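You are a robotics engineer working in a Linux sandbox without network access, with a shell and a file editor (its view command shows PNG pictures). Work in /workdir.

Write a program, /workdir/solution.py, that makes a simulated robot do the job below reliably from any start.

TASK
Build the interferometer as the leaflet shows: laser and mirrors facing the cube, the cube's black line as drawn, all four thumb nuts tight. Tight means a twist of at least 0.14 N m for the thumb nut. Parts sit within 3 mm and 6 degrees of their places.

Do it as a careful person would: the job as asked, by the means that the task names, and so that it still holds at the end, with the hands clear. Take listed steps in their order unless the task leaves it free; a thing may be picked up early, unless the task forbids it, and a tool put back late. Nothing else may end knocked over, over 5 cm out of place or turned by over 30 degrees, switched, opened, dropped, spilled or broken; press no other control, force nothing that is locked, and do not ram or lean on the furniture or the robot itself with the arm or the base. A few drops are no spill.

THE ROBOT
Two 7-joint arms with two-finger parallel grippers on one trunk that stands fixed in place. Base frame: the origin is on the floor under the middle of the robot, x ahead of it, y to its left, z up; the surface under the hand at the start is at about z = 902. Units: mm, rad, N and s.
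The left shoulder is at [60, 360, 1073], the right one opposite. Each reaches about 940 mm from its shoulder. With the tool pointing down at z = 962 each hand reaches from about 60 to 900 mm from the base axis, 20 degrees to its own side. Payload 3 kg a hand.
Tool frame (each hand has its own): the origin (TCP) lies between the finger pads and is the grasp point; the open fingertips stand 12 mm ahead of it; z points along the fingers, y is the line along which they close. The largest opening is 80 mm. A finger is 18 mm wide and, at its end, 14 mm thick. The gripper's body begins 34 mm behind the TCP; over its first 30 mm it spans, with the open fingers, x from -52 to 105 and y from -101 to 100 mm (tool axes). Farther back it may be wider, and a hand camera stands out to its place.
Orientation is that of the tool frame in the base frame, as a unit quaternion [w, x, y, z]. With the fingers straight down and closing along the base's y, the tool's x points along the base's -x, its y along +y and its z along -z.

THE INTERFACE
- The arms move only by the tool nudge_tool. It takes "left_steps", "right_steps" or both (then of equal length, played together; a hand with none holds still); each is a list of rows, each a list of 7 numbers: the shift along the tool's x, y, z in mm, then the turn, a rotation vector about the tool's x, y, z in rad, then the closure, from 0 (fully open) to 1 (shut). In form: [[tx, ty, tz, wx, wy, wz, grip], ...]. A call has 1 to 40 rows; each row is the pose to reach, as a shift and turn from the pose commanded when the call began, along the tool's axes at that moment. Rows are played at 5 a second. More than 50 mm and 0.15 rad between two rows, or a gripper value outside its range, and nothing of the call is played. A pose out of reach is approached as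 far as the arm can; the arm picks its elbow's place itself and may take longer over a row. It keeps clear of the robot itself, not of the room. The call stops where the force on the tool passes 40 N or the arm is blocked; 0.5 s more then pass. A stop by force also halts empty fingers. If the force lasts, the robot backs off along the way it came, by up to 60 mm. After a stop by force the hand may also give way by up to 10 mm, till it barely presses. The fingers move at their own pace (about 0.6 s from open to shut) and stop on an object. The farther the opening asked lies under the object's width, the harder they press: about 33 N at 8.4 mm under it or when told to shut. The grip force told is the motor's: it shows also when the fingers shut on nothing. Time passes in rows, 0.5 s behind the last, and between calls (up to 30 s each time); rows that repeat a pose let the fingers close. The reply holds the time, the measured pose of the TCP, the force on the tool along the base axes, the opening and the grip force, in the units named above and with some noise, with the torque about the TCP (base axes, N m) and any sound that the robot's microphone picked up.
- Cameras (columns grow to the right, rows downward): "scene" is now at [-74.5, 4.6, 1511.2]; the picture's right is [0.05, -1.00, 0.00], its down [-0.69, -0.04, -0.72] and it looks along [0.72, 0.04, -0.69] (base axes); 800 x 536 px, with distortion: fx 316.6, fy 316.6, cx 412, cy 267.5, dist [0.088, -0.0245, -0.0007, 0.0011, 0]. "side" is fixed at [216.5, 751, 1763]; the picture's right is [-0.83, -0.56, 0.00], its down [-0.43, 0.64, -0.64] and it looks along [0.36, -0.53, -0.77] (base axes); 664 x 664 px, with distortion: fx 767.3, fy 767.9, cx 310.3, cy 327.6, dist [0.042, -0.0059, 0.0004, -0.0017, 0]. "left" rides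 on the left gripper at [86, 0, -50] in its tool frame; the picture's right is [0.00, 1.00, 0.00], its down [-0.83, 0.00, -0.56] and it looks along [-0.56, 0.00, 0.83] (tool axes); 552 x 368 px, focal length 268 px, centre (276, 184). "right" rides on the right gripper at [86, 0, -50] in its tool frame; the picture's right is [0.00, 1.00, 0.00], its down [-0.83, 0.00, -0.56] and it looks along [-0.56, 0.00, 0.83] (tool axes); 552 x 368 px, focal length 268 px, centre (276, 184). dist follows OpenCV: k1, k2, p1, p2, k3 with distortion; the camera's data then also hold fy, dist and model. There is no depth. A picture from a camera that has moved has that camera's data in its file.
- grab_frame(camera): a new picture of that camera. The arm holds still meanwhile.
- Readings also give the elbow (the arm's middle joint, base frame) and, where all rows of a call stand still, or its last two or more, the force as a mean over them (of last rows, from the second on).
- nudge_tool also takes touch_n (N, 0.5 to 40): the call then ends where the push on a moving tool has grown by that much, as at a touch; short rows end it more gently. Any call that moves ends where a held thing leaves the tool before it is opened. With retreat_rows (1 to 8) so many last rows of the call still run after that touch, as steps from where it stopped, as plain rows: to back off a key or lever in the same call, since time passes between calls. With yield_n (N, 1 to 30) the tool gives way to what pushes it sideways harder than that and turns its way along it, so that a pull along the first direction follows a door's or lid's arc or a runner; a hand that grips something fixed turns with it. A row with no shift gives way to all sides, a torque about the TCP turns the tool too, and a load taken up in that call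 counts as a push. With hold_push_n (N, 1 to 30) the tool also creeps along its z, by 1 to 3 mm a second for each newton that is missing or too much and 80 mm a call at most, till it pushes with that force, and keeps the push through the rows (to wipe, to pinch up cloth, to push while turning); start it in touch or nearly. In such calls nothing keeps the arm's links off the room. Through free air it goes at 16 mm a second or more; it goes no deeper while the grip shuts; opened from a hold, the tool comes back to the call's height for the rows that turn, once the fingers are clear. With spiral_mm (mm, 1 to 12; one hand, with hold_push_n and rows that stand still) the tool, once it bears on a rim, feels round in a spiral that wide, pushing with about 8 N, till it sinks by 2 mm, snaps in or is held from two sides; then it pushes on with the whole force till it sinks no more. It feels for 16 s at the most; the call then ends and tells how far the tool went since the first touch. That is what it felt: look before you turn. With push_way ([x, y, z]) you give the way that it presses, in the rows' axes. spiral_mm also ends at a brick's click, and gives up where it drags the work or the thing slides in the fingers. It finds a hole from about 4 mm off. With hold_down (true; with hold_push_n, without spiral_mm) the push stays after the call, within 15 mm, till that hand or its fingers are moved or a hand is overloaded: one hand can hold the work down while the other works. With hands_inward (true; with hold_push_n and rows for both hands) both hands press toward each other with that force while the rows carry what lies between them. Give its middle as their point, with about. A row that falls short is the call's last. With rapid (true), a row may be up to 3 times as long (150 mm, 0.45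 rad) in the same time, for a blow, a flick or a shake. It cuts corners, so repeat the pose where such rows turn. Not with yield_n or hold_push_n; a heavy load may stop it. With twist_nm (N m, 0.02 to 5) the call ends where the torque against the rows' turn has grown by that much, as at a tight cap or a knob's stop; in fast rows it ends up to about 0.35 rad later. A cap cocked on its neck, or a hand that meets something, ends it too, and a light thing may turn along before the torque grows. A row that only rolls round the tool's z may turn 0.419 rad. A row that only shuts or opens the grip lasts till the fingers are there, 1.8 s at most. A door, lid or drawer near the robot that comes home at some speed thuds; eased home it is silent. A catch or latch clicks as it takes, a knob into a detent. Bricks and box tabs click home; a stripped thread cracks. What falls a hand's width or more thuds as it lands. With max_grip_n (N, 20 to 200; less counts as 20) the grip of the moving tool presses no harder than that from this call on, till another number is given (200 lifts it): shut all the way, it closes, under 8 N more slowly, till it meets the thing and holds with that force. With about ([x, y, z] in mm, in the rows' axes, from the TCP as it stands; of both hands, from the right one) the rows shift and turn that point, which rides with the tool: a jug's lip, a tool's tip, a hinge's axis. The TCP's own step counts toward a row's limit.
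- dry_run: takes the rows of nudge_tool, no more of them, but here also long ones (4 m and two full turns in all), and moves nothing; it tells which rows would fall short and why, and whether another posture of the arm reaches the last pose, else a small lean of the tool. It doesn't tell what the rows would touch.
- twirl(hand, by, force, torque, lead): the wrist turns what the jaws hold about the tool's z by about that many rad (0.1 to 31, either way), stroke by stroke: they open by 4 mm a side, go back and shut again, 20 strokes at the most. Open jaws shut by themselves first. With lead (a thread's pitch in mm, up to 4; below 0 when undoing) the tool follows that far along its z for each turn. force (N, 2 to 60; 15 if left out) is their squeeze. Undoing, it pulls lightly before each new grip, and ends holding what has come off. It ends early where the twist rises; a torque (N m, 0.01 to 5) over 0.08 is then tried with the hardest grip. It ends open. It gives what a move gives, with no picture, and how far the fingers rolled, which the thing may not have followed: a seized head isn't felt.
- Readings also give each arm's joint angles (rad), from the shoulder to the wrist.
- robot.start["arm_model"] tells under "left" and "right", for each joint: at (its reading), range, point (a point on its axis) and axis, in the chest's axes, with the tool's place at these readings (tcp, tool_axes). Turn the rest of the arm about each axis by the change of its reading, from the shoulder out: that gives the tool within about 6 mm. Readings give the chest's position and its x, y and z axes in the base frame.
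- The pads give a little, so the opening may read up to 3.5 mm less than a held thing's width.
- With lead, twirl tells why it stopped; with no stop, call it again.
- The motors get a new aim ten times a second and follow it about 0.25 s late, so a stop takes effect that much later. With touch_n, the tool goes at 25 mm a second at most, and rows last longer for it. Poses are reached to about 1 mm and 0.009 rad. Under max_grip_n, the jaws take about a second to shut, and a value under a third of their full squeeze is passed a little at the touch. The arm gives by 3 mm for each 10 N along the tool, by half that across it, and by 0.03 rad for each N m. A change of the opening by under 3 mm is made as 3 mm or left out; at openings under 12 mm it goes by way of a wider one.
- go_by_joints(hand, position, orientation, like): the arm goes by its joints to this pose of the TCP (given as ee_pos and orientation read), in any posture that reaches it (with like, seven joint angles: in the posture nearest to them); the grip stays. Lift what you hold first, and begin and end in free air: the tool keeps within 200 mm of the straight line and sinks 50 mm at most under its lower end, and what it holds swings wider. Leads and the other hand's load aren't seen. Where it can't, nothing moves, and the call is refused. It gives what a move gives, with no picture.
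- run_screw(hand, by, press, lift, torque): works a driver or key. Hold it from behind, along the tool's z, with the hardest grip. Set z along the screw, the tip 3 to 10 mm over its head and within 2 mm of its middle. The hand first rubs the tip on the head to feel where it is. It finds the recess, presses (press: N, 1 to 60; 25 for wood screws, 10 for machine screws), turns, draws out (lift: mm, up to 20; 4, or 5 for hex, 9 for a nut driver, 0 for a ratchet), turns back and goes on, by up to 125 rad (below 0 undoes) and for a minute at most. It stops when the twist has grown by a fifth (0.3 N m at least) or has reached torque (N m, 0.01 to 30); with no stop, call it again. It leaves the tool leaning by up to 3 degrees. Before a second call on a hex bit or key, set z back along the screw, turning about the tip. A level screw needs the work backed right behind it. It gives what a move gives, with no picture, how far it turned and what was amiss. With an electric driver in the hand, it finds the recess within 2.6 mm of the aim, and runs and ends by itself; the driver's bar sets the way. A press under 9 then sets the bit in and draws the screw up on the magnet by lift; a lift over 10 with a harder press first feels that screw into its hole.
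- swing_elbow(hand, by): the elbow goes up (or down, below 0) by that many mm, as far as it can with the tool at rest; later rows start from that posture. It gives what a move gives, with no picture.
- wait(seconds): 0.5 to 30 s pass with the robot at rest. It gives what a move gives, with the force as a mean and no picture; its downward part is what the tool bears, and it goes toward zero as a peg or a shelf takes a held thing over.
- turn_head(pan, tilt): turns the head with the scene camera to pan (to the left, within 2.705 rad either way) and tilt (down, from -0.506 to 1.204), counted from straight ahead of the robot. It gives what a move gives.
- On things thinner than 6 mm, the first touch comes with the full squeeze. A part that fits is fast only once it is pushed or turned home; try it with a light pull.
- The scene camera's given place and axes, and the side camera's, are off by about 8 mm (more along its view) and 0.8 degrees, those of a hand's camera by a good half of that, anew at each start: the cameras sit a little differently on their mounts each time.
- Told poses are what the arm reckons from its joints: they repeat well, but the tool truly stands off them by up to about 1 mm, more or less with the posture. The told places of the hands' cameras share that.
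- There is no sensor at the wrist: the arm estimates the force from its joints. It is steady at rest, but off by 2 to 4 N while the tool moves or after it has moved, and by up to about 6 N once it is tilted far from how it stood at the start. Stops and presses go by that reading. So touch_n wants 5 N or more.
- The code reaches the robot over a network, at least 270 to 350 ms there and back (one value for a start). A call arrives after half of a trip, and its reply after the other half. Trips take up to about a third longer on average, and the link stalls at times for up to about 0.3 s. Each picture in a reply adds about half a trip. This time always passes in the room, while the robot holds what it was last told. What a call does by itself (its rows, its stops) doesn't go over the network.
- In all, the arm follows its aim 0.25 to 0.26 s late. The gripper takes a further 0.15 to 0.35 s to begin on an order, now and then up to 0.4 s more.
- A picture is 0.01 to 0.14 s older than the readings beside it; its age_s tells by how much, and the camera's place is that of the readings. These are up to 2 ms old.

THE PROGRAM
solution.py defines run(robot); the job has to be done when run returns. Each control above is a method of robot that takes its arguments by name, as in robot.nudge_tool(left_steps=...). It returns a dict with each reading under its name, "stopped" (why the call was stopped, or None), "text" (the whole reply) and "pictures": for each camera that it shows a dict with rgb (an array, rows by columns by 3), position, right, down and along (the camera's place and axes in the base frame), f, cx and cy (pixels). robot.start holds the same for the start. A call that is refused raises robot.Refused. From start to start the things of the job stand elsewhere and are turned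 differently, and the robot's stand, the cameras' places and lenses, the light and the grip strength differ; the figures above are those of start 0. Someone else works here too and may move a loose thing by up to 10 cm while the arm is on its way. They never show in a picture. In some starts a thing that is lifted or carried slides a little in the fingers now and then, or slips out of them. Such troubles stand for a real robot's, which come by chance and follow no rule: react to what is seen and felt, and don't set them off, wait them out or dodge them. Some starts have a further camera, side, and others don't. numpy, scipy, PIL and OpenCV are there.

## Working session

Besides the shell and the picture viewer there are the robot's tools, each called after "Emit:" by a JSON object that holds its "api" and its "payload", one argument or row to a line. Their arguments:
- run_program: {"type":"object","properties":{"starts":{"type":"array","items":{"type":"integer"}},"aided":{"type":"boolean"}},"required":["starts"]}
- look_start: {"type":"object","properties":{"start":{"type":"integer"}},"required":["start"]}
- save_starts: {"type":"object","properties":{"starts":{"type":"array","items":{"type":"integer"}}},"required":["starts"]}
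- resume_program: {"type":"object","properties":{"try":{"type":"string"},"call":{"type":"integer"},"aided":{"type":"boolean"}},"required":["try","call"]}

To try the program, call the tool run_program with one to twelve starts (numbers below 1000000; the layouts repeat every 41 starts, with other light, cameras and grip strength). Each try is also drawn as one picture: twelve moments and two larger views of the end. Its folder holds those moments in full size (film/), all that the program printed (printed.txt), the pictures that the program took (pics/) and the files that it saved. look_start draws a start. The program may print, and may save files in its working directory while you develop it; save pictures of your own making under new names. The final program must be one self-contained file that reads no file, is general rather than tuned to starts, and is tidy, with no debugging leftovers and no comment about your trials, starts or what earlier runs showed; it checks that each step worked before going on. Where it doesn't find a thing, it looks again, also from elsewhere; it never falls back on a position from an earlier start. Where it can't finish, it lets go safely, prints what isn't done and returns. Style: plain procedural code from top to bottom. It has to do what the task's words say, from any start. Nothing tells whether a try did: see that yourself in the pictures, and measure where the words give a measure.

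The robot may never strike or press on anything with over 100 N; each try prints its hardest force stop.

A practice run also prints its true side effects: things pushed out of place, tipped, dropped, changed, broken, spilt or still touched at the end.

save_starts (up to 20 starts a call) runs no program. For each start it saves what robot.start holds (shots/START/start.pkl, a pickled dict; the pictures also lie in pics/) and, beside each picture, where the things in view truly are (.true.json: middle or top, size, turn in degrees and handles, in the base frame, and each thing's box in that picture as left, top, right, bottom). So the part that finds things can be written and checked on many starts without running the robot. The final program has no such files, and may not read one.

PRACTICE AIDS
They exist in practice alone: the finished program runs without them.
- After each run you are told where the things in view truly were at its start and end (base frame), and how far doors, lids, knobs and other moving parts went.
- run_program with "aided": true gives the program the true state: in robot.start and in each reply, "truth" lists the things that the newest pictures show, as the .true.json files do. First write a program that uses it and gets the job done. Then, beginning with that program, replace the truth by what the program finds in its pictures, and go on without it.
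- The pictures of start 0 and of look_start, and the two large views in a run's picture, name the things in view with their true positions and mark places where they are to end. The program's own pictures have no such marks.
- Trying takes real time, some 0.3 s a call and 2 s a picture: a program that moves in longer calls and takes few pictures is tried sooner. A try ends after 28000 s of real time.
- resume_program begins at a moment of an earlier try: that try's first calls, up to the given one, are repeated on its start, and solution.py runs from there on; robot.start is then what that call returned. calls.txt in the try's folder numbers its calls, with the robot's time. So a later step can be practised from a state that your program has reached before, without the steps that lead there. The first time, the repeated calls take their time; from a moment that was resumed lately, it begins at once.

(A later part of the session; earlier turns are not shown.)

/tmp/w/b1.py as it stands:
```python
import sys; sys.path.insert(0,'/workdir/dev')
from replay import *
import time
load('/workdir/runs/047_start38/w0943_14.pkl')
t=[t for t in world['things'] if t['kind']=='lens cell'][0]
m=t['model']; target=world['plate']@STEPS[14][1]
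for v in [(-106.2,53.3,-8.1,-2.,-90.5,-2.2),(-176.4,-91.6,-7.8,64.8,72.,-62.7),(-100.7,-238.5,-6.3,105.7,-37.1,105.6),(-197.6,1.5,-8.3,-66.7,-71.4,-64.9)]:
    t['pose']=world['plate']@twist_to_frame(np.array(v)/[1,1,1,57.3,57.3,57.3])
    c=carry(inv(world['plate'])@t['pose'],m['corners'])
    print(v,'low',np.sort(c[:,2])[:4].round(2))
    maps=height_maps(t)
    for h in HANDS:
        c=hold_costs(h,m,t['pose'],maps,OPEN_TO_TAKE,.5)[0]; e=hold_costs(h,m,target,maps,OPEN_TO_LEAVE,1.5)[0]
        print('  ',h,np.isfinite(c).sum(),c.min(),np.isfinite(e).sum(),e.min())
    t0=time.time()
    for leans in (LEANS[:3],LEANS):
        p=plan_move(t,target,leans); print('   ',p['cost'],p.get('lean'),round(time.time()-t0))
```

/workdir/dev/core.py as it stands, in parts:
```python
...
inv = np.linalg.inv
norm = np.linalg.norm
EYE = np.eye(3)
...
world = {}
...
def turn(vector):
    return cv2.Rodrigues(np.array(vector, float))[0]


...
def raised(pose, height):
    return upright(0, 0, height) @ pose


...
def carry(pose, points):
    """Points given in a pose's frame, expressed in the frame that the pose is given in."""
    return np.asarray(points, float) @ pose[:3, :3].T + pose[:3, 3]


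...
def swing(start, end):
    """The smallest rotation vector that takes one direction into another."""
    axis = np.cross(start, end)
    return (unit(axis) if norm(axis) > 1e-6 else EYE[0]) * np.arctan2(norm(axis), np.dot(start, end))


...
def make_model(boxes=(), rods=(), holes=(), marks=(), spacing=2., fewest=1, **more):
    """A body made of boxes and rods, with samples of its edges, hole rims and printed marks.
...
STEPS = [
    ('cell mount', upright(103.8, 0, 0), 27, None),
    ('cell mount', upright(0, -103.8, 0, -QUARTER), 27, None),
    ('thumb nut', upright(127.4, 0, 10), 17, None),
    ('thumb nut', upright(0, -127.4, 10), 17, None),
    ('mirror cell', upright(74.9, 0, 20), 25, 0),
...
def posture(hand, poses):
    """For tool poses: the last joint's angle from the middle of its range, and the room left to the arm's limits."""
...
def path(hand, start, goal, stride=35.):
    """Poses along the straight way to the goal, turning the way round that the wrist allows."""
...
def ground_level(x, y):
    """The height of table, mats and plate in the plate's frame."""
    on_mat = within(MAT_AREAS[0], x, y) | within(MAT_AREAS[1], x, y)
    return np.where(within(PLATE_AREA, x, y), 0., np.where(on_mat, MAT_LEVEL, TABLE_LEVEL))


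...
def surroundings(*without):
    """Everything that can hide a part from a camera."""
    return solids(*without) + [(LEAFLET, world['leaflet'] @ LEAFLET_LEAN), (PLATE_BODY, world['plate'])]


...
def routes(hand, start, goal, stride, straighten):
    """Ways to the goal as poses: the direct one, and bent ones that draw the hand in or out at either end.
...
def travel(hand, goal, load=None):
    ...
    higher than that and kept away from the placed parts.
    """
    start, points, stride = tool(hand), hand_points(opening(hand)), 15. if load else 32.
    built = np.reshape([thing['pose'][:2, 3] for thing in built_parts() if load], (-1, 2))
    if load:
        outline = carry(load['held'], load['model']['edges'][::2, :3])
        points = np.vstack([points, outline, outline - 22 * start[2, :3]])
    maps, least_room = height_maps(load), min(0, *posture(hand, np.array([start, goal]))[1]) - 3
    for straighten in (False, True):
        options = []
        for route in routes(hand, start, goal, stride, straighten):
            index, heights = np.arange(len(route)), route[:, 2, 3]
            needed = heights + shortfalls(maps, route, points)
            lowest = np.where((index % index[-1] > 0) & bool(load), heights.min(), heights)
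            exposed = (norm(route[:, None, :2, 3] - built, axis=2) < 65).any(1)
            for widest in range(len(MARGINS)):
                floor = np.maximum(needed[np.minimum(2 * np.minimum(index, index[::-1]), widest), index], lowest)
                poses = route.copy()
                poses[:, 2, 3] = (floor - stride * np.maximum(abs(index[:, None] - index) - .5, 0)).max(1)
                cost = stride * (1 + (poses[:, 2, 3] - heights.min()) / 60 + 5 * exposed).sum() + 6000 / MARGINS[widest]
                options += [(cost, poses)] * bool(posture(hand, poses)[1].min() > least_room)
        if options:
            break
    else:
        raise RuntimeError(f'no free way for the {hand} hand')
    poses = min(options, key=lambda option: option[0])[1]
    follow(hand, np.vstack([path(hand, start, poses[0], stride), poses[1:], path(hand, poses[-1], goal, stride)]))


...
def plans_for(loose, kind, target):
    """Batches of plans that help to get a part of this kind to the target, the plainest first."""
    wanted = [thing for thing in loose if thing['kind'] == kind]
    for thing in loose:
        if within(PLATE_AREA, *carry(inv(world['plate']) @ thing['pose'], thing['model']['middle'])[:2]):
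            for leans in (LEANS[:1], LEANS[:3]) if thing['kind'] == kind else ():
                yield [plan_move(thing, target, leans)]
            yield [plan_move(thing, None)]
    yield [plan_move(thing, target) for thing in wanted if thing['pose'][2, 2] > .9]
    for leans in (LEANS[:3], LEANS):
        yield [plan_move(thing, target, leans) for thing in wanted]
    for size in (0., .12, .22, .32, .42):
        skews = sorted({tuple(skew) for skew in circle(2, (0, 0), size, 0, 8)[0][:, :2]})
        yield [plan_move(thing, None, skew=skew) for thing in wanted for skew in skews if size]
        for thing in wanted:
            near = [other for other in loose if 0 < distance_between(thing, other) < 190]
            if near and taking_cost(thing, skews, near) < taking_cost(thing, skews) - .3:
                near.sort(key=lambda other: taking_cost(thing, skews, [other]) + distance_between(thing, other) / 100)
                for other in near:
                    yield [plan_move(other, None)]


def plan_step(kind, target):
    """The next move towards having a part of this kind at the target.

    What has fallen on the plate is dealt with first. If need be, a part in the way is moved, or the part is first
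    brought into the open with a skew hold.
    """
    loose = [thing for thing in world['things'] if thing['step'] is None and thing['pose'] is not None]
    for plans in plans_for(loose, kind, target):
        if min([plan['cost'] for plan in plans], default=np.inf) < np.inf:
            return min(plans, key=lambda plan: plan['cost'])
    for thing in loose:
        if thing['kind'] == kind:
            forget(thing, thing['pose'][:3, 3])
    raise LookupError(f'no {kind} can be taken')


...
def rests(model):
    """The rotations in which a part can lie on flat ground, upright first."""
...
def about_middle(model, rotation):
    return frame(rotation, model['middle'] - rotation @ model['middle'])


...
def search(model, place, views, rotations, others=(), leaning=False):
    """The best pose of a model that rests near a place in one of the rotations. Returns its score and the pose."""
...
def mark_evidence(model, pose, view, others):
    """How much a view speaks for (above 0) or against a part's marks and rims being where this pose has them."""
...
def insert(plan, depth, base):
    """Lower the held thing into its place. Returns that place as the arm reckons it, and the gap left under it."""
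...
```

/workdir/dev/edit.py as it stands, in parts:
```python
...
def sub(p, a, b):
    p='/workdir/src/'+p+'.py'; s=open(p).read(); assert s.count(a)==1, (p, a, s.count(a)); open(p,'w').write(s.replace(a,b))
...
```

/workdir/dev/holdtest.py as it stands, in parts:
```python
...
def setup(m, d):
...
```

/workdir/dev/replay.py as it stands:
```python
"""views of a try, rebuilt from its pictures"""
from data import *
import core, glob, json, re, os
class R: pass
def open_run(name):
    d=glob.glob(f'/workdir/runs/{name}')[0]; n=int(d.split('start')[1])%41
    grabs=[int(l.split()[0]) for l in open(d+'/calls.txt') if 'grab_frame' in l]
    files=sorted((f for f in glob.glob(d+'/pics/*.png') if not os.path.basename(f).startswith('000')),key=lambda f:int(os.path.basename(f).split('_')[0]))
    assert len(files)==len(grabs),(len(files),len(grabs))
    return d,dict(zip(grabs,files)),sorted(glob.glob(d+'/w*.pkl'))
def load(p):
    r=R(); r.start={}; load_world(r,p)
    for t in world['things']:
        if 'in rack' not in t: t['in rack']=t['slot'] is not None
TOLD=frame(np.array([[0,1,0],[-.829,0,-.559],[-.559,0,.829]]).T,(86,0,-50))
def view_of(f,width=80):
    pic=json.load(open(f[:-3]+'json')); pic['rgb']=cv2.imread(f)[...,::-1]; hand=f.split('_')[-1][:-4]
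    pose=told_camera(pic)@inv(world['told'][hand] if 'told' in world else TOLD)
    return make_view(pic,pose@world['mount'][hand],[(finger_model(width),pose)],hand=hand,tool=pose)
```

```bash
cd /tmp/w; ls /workdir/runs/047_start38/h05*; cat > b3.py <<'E'
import sys; sys.path.insert(0,'/workdir/dev')
from replay import *
import core, time
load('/workdir/runs/047_start38/w0503_10.pkl')
d=pickle.load(open(sorted(glob.glob('/workdir/runs/047_start38/h050*_down.pkl'))[0],'rb'))
hand='left'; start=d['tool']
plan=plan_step('clamp bridge',world['plate']@STEPS[10][1])
grasp=plan['start']@plan['hold']; goal=raised(grasp,max(60,world['plate'][2,3]+85-grasp[2,3]))
print(start.round(2),goal.round(2),posture(hand,start),posture(hand,goal),world['arms'])
for straighten in (False,True):
    for n,route in enumerate(routes(hand,start,goal,32.,straighten)):
        roll,room=posture(hand,route)
        if n%6==0: print(straighten,len(route),'roll',roll.round(1),'\n   room',room.round())
E
python3 b3.py
```

```text
/workdir/runs/047_start38/h0503_down.pkl
/workdir/runs/047_start38/h0514_take.pkl
/workdir/runs/047_start38/h0529_down.pkl
/workdir/runs/047_start38/h0537_take.pkl
/workdir/runs/047_start38/h0541_check.pkl
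/workdir/runs/047_start38/h0543_check.pkl
/workdir/runs/047_start38/h0565_left.pkl
/workdir/runs/047_start38/h0576_take.pkl
/workdir/runs/047_start38/h0581_check.pkl
/workdir/runs/047_start38/h0583_check.pkl
[[  0.48  -0.31   0.82 761.9 ]
 [ -0.12  -0.95  -0.29 359.  ]
 [  0.87   0.04  -0.49 997.8 ]
 [  0.     0.     0.     1.  ]] [[ -1.    -0.     0.   763.79]
 [ -0.     1.    -0.01 358.33]
 [ -0.    -0.01  -1.   996.92]
 [  0.     0.     0.     1.  ]] (array(1.95), array(4.36)) (array(0.78), array(80.99)) {'left': (array([  59.87,  359.89, 1072.9 ]), np.float64(-0.7854000000000001), 2.86234), 'right': (array([  59.73, -360.11, 1072.9 ]), np.float64(0.7854000000000001), 2.86234)}
False 33 roll [2.  2.  2.  2.1 2.2 2.2 2.3 2.3 2.3 2.2 2.2 2.1 2.1 2.  2.  1.9 1.9 1.8 1.8 1.7 1.6 1.6 1.5 1.5 1.4 1.3 1.2 1.2 1.1 1.  0.9 0.9 0.8] 
   room [ 4.  2.  0. -1. -2. -4. -5. -6. -7. -7. -7. -7. -5. -2.  0.  4.  7. 11. 15. 19. 24. 28. 33. 37. 42. 47. 51. 56. 61. 66. 71. 76. 81.]
False 37 roll [2.  1.9 1.8 1.8 1.8 1.9 1.9 2.  2.1 2.1 2.2 2.2 2.2 2.1 2.1 2.  1.9 1.9 1.8 1.8 1.7 1.7 1.6 1.6 1.5 1.4 1.4 1.3 1.2 1.2 1.1 1.  0.9 0.9 0.8 0.8 0.8] 
   room [ 4.  6.  7.  4.  2. -0. -2. -3. -4. -6. -7. -8. -8. -9. -8. -7. -4. -2.  2.  5.  9. 13. 17. 22. 26. 30. 35. 39. 44. 48. 53. 58. 62. 67. 72. 76. 81.]
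False 41 roll [2.  1.8 1.8 1.7 1.6 1.6 1.6 1.7 1.7 1.8 1.8 1.9 2.  2.  2.1 2.1 2.1 2.  2.  1.9 1.8 1.8 1.7 1.7 1.6 1.5 1.5 1.4 1.4 1.3 1.2 1.2 1.1 1.  0.9 0.9 0.8 0.8 0.8 0.8 0.8] 
   room [  4.   6.   7.   9.  10.   7.   4.   1.  -1.  -3.  -4.  -6.  -7.  -8.  -9.  -9. -10. -10.  -9.  -7.  -4.  -1.   3.   6.  10.  15.  19.  23.  27.  32.  36.  40.  45.
  49.  54.  58.  63.  66.  70.  75.  81.]
False 47 roll [2.  1.8 1.8 1.7 1.6 1.6 1.6 1.6 1.5 1.5 1.5 1.5 1.6 1.6 1.7 1.7 1.8 1.9 2.  2.  2.  2.  1.9 1.9 1.8 1.7 1.7 1.6 1.5 1.5 1.4 1.4 1.3 1.2 1.1 1.1 1.  0.9 0.9 0.8 0.8 0.8
 0.8 0.8 0.8 0.8 0.8] 
   room [  4.   6.   8.   9.  11.  12.  13.  13.  10.   6.   3.  -0.  -3.  -5.  -7.  -8.  -9. -10. -10. -10. -11. -10.  -9.  -7.  -5.  -2.   2.   6.  10.  14.  18.  22.  26.
  30.  34.  38.  43.  47.  51.  55.  57.  59.  62.  66.  70.  75.  81.]
False 39 roll [2.  2.1 2.2 2.3 2.4 2.4 2.4 2.5 2.5 2.4 2.4 2.4 2.3 2.2 2.2 2.1 2.1 2.  2.  1.9 1.9 1.8 1.8 1.7 1.6 1.6 1.5 1.4 1.3 1.3 1.2 1.1 1.  1.  0.9 0.8 0.8 0.8 0.8] 
   room [ 4.  3.  2.  2.  0. -1. -2. -3. -4. -5. -6. -5. -4. -2.  0.  3.  7. 10. 14. 18. 22. 27. 31. 36. 41. 46. 51. 56. 60. 54. 48. 41. 34. 28. 21. 14. 37. 60. 81.]
True 36 roll [2.  2.  2.1 2.3 2.4 2.4 2.5 2.5 2.5 2.4 2.4 2.3 2.3 2.3 2.3 2.2 2.2 2.1 2.1 2.  2.  1.9 1.9 1.8 1.7 1.7 1.5 1.4 1.3 1.2 1.  0.9 0.8 0.7 0.7 0.8] 
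   room [ 4.  2. -1. -2. -4. -5. -7. -8. -8. -6. -3.  1.  5. 10. 15. 20. 26. 32. 38. 44. 50. 56. 62. 68. 75. 81. 81. 81. 81. 81. 81. 81. 81. 81. 81. 81.]
True 36 roll [2.  2.  2.1 2.2 2.3 2.4 2.5 2.5 2.5 2.4 2.4 2.3 2.3 2.3 2.2 2.2 2.2 2.1 2.1 2.  2.  1.9 1.9 1.8 1.7 1.7 1.5 1.4 1.3 1.2 1.  0.9 0.8 0.7 0.7 0.8] 
   room [ 4.  2. -1. -2. -4. -5. -7. -8. -8. -7. -5. -2.  2.  6. 11. 16. 21. 27. 32. 38. 43. 49. 55. 61. 66. 72. 72. 72. 72. 72. 72. 72. 72. 72. 76. 81.]
True 38 roll [2.  2.  2.1 2.2 2.3 2.4 2.4 2.5 2.5 2.4 2.4 2.3 2.3 2.3 2.2 2.2 2.2 2.1 2.1 2.  2.  1.9 1.8 1.8 1.7 1.7 1.5 1.4 1.3 1.2 1.  0.9 0.8 0.7 0.7 0.7 0.8 0.8] 
   room [ 4.  2. -0. -2. -4. -5. -7. -8. -9. -8. -7. -5. -1.  3.  7. 12. 16. 21. 26. 32. 37. 42. 47. 52. 58. 63. 63. 63. 63. 63. 63. 63. 63. 63. 66. 70. 75. 81.]
True 41 roll [2.  2.  2.1 2.1 2.2 2.3 2.4 2.4 2.4 2.4 2.4 2.3 2.3 2.2 2.2 2.2 2.1 2.1 2.1 2.  2.  1.9 1.8 1.8 1.7 1.7 1.5 1.4 1.3 1.2 1.  0.9 0.8 0.7 0.7 0.7 0.7 0.7 0.8 0.8 0.8] 
   room [ 4.  2. -0. -2. -4. -5. -6. -8. -9. -9. -9. -8. -5. -2.  2.  6. 11. 16. 20. 25. 30. 35. 40. 45. 50. 55. 55. 55. 55. 55. 55. 55. 55. 55. 57. 59. 62. 66. 70. 75. 81.]
True 37 roll [2.  2.1 2.2 2.3 2.4 2.5 2.5 2.5 2.5 2.4 2.4 2.4 2.3 2.3 2.3 2.3 2.2 2.2 2.1 2.1 2.  1.9 1.9 1.8 1.7 1.7 1.5 1.4 1.3 1.2 1.  0.9 0.8 0.7 0.7 0.7 0.8] 
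   room [ 4.  1. -1. -2. -4. -6. -7. -7. -6. -4. -0.  4.  9. 15. 21. 27. 33. 40. 47. 54. 61. 61. 49. 38. 27. 15. 15. 15. 15. 15. 14. 14. 14. 14. 37. 60. 81.]
```

```bash
cd /workdir; cat > /tmp/w/e2.py <<'E'
import sys; sys.path.insert(0,'/workdir/dev')
from edit import *
sub('p5','''    for straighten in (False, True):
        options = []''','''    for straighten, leeway in ((False, 0), (True, 0), (False, 6), (True, 15)):
        options = []''')
sub('p5','posture(hand, poses)[1].min() > least_room)','posture(hand, poses)[1].min() > least_room - leeway)')
sub('p6','''def plan_step(kind, target):''','''def grounded(model, pose):
    """A fitted pose without a slight tilt, and not sunk into the ground."""
    axis = abs(pose[2, :3]).argmax()
    tilt = swing(np.sign(pose[2, axis]) * EYE[axis], pose[2, :3])
    pose = pose @ about_middle(model, turn(tilt * (norm(tilt) < .06)))
    x, y, z = carry(inv(world['plate']) @ pose, model['corners']).T
    return raised(pose, max(ground_level(x, y).min() - z.min(), 0))


def plan_step(kind, target):''')
sub('p6','''    for plans in plans_for(loose, kind, target):''','''    for thing in loose:
        thing['pose'] = grounded(thing['model'], thing['pose'])
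    for plans in plans_for(loose, kind, target):''')
E
python3 /tmp/w/e2.py; cat src/p[0-9]*.py src/dev_tools.py > dev/core.py; cat dev/holdtest.py; ls runs/047_start38/h0[89]*
```

```text
import sys, pickle, glob, types, importlib.util, numpy as np
def load(path='/workdir/dev/core.py', patches=()):
    src=open(path).read()
    for a,b in patches:
        assert src.count(a)==1,(a,src.count(a)); src=src.replace(a,b)
    m=types.ModuleType('core'); exec(compile(src,path,'exec'), m.__dict__)
    m.world['n']=0; m.note=lambda *a: None; m.keep=lambda *a: None; m.dump_hold=lambda *a: None
    return m
def setup(m, d):
    import copy
    w=copy.deepcopy(d['world'])
    for t in w['things']: t['model']=m.MODELS[t['kind']]
    m.world.update(w); m.world['reading']={d['hand']+'_width': d['opening']}
    pic=dict(rgb=d['rgb'], f=268., cx=276., cy=184.)
    view=m.make_view(pic, d['tool']@w['mount'][d['hand']], [(m.finger_model(d['opening']), d['tool'])], hand=d['hand'], tool=d['tool'])
    m.snapshot=lambda hand: view
    return w['things'][d['index']], view
def truth(d, kind):
    t=d['truth']; t=t['things'] if isinstance(t,dict) else t; T=d['tool']
    c=[x for x in t if x['name']==kind]
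    if not c: return None
    c=min(c, key=lambda x: np.linalg.norm(np.array(x['centre'])-T[:3,3]))
    return (np.linalg.inv(T)@np.r_[c['centre'],1])[:3], c
runs/047_start38/h0801_check.pkl
runs/047_start38/h0803_check.pkl
runs/047_start38/h0812_left.pkl
runs/047_start38/h0821_take.pkl
runs/047_start38/h0825_check.pkl
runs/047_start38/h0827_check.pkl
runs/047_start38/h0843_check.pkl
runs/047_start38/h0845_check.pkl
runs/047_start38/h0853_check.pkl
runs/047_start38/h0855_check.pkl
runs/047_start38/h0869_down.pkl
runs/047_start38/h0880_take.pkl
runs/047_start38/h0883_check.pkl
runs/047_start38/h0885_check.pkl
runs/047_start38/h0909_take.pkl
runs/047_start38/h0917_down.pkl
runs/047_start38/h0935_take.pkl
runs/047_start38/h0943_down.pkl
runs/047_start38/h0971_take.pkl
runs/047_start38/h0979_down.pkl
runs/047_start38/h0997_take.pkl
```

```bash
cd /tmp/w; python3 b1.py > /dev/null 2>&1 & cat > b4.py <<'E'
import sys; sys.path.insert(0,'/workdir/dev')
import holdtest as H, pickle, numpy as np, cv2
m=H.load(); np.set_printoptions(precision=2,suppress=True)
R='/workdir/runs/047_start38/'
# lens hole radius
for f in ('h0943_down.pkl','h0979_down.pkl','h0917_down.pkl'):
    d=pickle.load(open(R+f,'rb')); t,v=H.setup(m,d)
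    sc,pose=m.search(t['model'],m.carry(t['pose'],t['model']['middle']),[v],m.rests(t['model']),m.surroundings(t))
    for r in (9.5,10,10.25,10.5,10.75,11,11.5):
        mod=m.make_model([(-4.5,4.5,-20,20,0,54)],holes=[(0,(0,20),r,4.5*s,s) for s in (-1,1)],fewest=18)
        print(f,round(sc,2),r,[round(m.mark_evidence(mod,pose@fl,v,[])) for fl in (np.eye(4),m.about_middle(mod,m.turn([np.pi,0,0])))])
ims=[]
for f in ('h0827_check.pkl','h0843_check.pkl','h0853_check.pkl','h0883_check.pkl'):
    d=pickle.load(open(R+f,'rb')); t,v=H.setup(m,d)
    ims.append(cv2.resize(v['rgb'][100:368,216:336,::-1],None,fx=3,fy=3,interpolation=cv2.INTER_CUBIC))
cv2.imwrite('m.jpg',np.hstack(ims))
E
python3 b4.py; wait
```

```text
Traceback (most recent call last):
  File "/tmp/w/b4.py", line 11, in <module>
    print(f,round(sc,2),r,[round(m.mark_evidence(mod,pose@fl,v,[])) for fl in (np.eye(4),m.about_middle(mod,m.turn([np.pi,0,0])))])
                                                     ~~~~^~~
ValueError: matmul: Input operand 0 does not have enough dimensions (has 0, gufunc core with signature (n?,k),(k,m?)->(n?,m?) requires 1)
```

View /tmp/w/m.jpg

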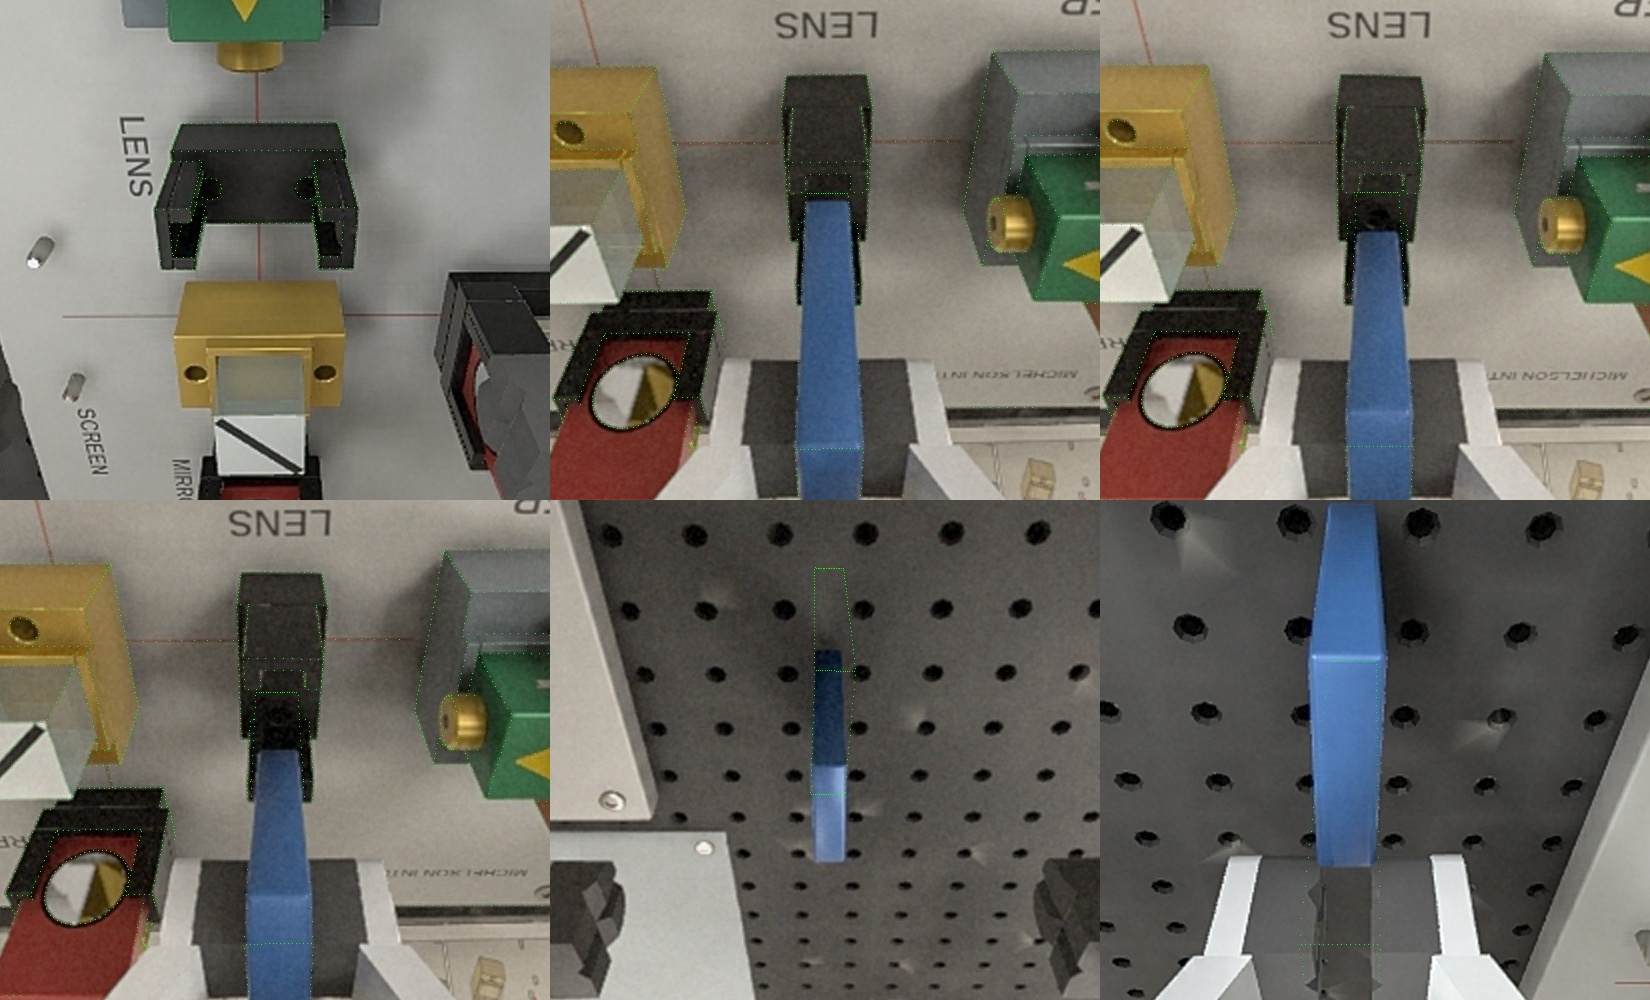

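```bash
cd /tmp/w; sed -i "s/    sc,pose=m.search(t\['model'\],m.carry(t\['pose'\],t\['model'\]\['middle'\]),/    pl=m.carry(t['pose'],t['model']['middle']); t['pose']=None; sc,pose=m.search(t['model'],pl,/" b4.py; python3 b4.py
```

```text
h0943_down.pkl 0.78 9.5 [-3, 9]
h0943_down.pkl 0.78 10 [-3, 6]
h0943_down.pkl 0.78 10.25 [-2, 5]
h0943_down.pkl 0.78 10.5 [-4, 7]
h0943_down.pkl 0.78 10.75 [-6, 9]
h0943_down.pkl 0.78 11 [-9, 13]
h0943_down.pkl 0.78 11.5 [-7, 28]
h0979_down.pkl 0.75 9.5 [-6, 6]
h0979_down.pkl 0.75 10 [-8, -3]
h0979_down.pkl 0.75 10.25 [-11, -5]
h0979_down.pkl 0.75 10.5 [-12, 2]
h0979_down.pkl 0.75 10.75 [-11, 28]
h0979_down.pkl 0.75 11 [-10, 28]
h0979_down.pkl 0.75 11.5 [-10, 30]
h0917_down.pkl 0.71 9.5 [-11, -1]
h0917_down.pkl 0.71 10 [-12, 4]
h0917_down.pkl 0.71 10.25 [-12, 5]
h0917_down.pkl 0.71 10.5 [-13, -4]
h0917_down.pkl 0.71 10.75 [-13, 15]
h0917_down.pkl 0.71 11 [-13, 28]
h0917_down.pkl 0.71 11.5 [-14, 30]
```

View /tmp/w/m.jpg

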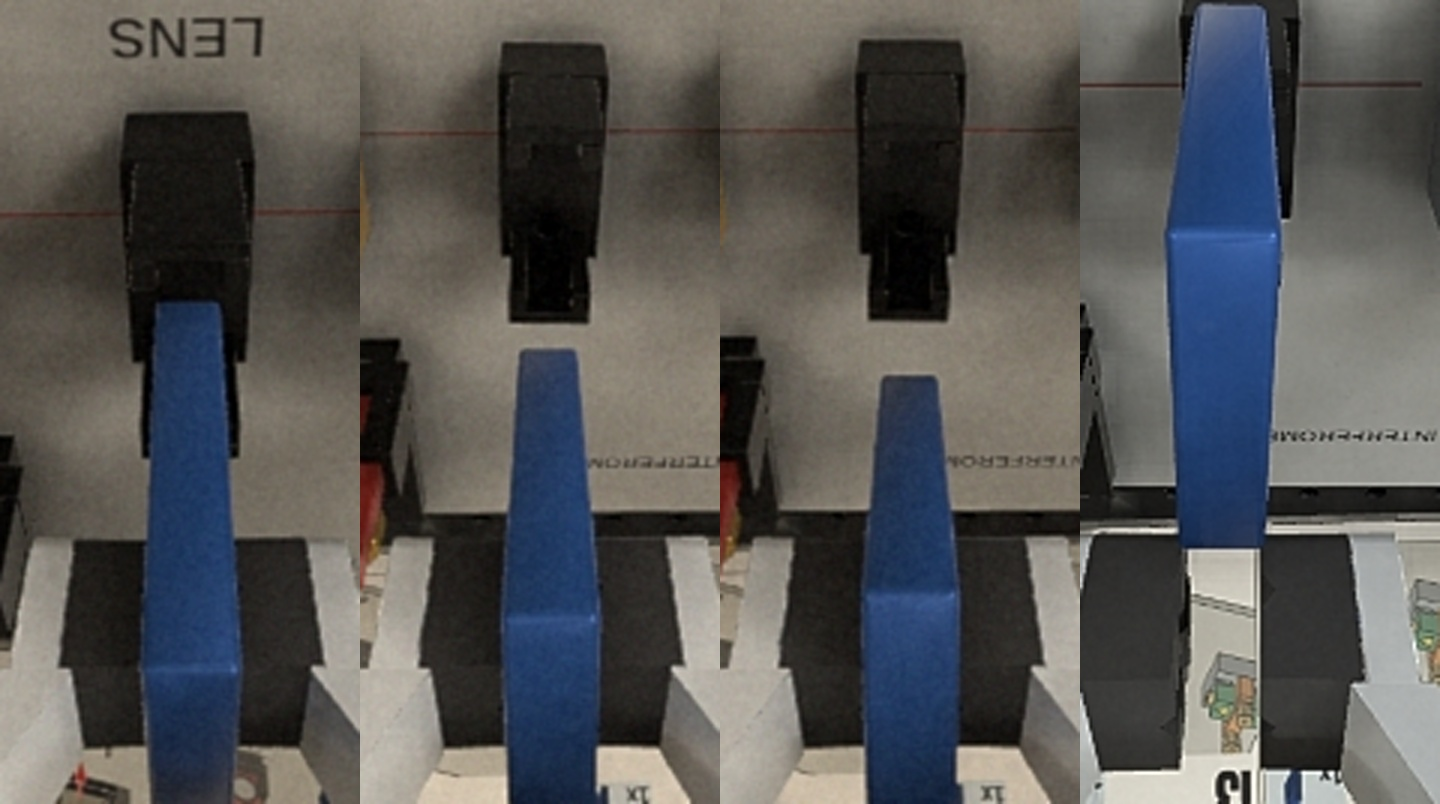

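```bash
cd /workdir; ls; wc -l src/*.py; ls runs | tail -20
```

```text
dev
pics
runs
shots
solution.py
src
start0
v
    56 src/dev_tools.py
   189 src/p1.py
   125 src/p2.py
   187 src/p3.py
   221 src/p4.py
   213 src/p5.py
   248 src/p6.py
   384 src/p7.py
   523 src/p8.py
    25 src/tail_collect.py
    39 src/tail_exp.py
     6 src/tail_step.py
     1 src/tail_stress.py
  2217 total
045_start170
045_start171
045_start172
045_start173
045_start174
045_start175
046_start30
046_start31
046_start32
046_start33
046_start34
046_start35
046_start36
046_start37
046_start38
046_start39
046_start40
047_start31
047_start33
047_start38
```

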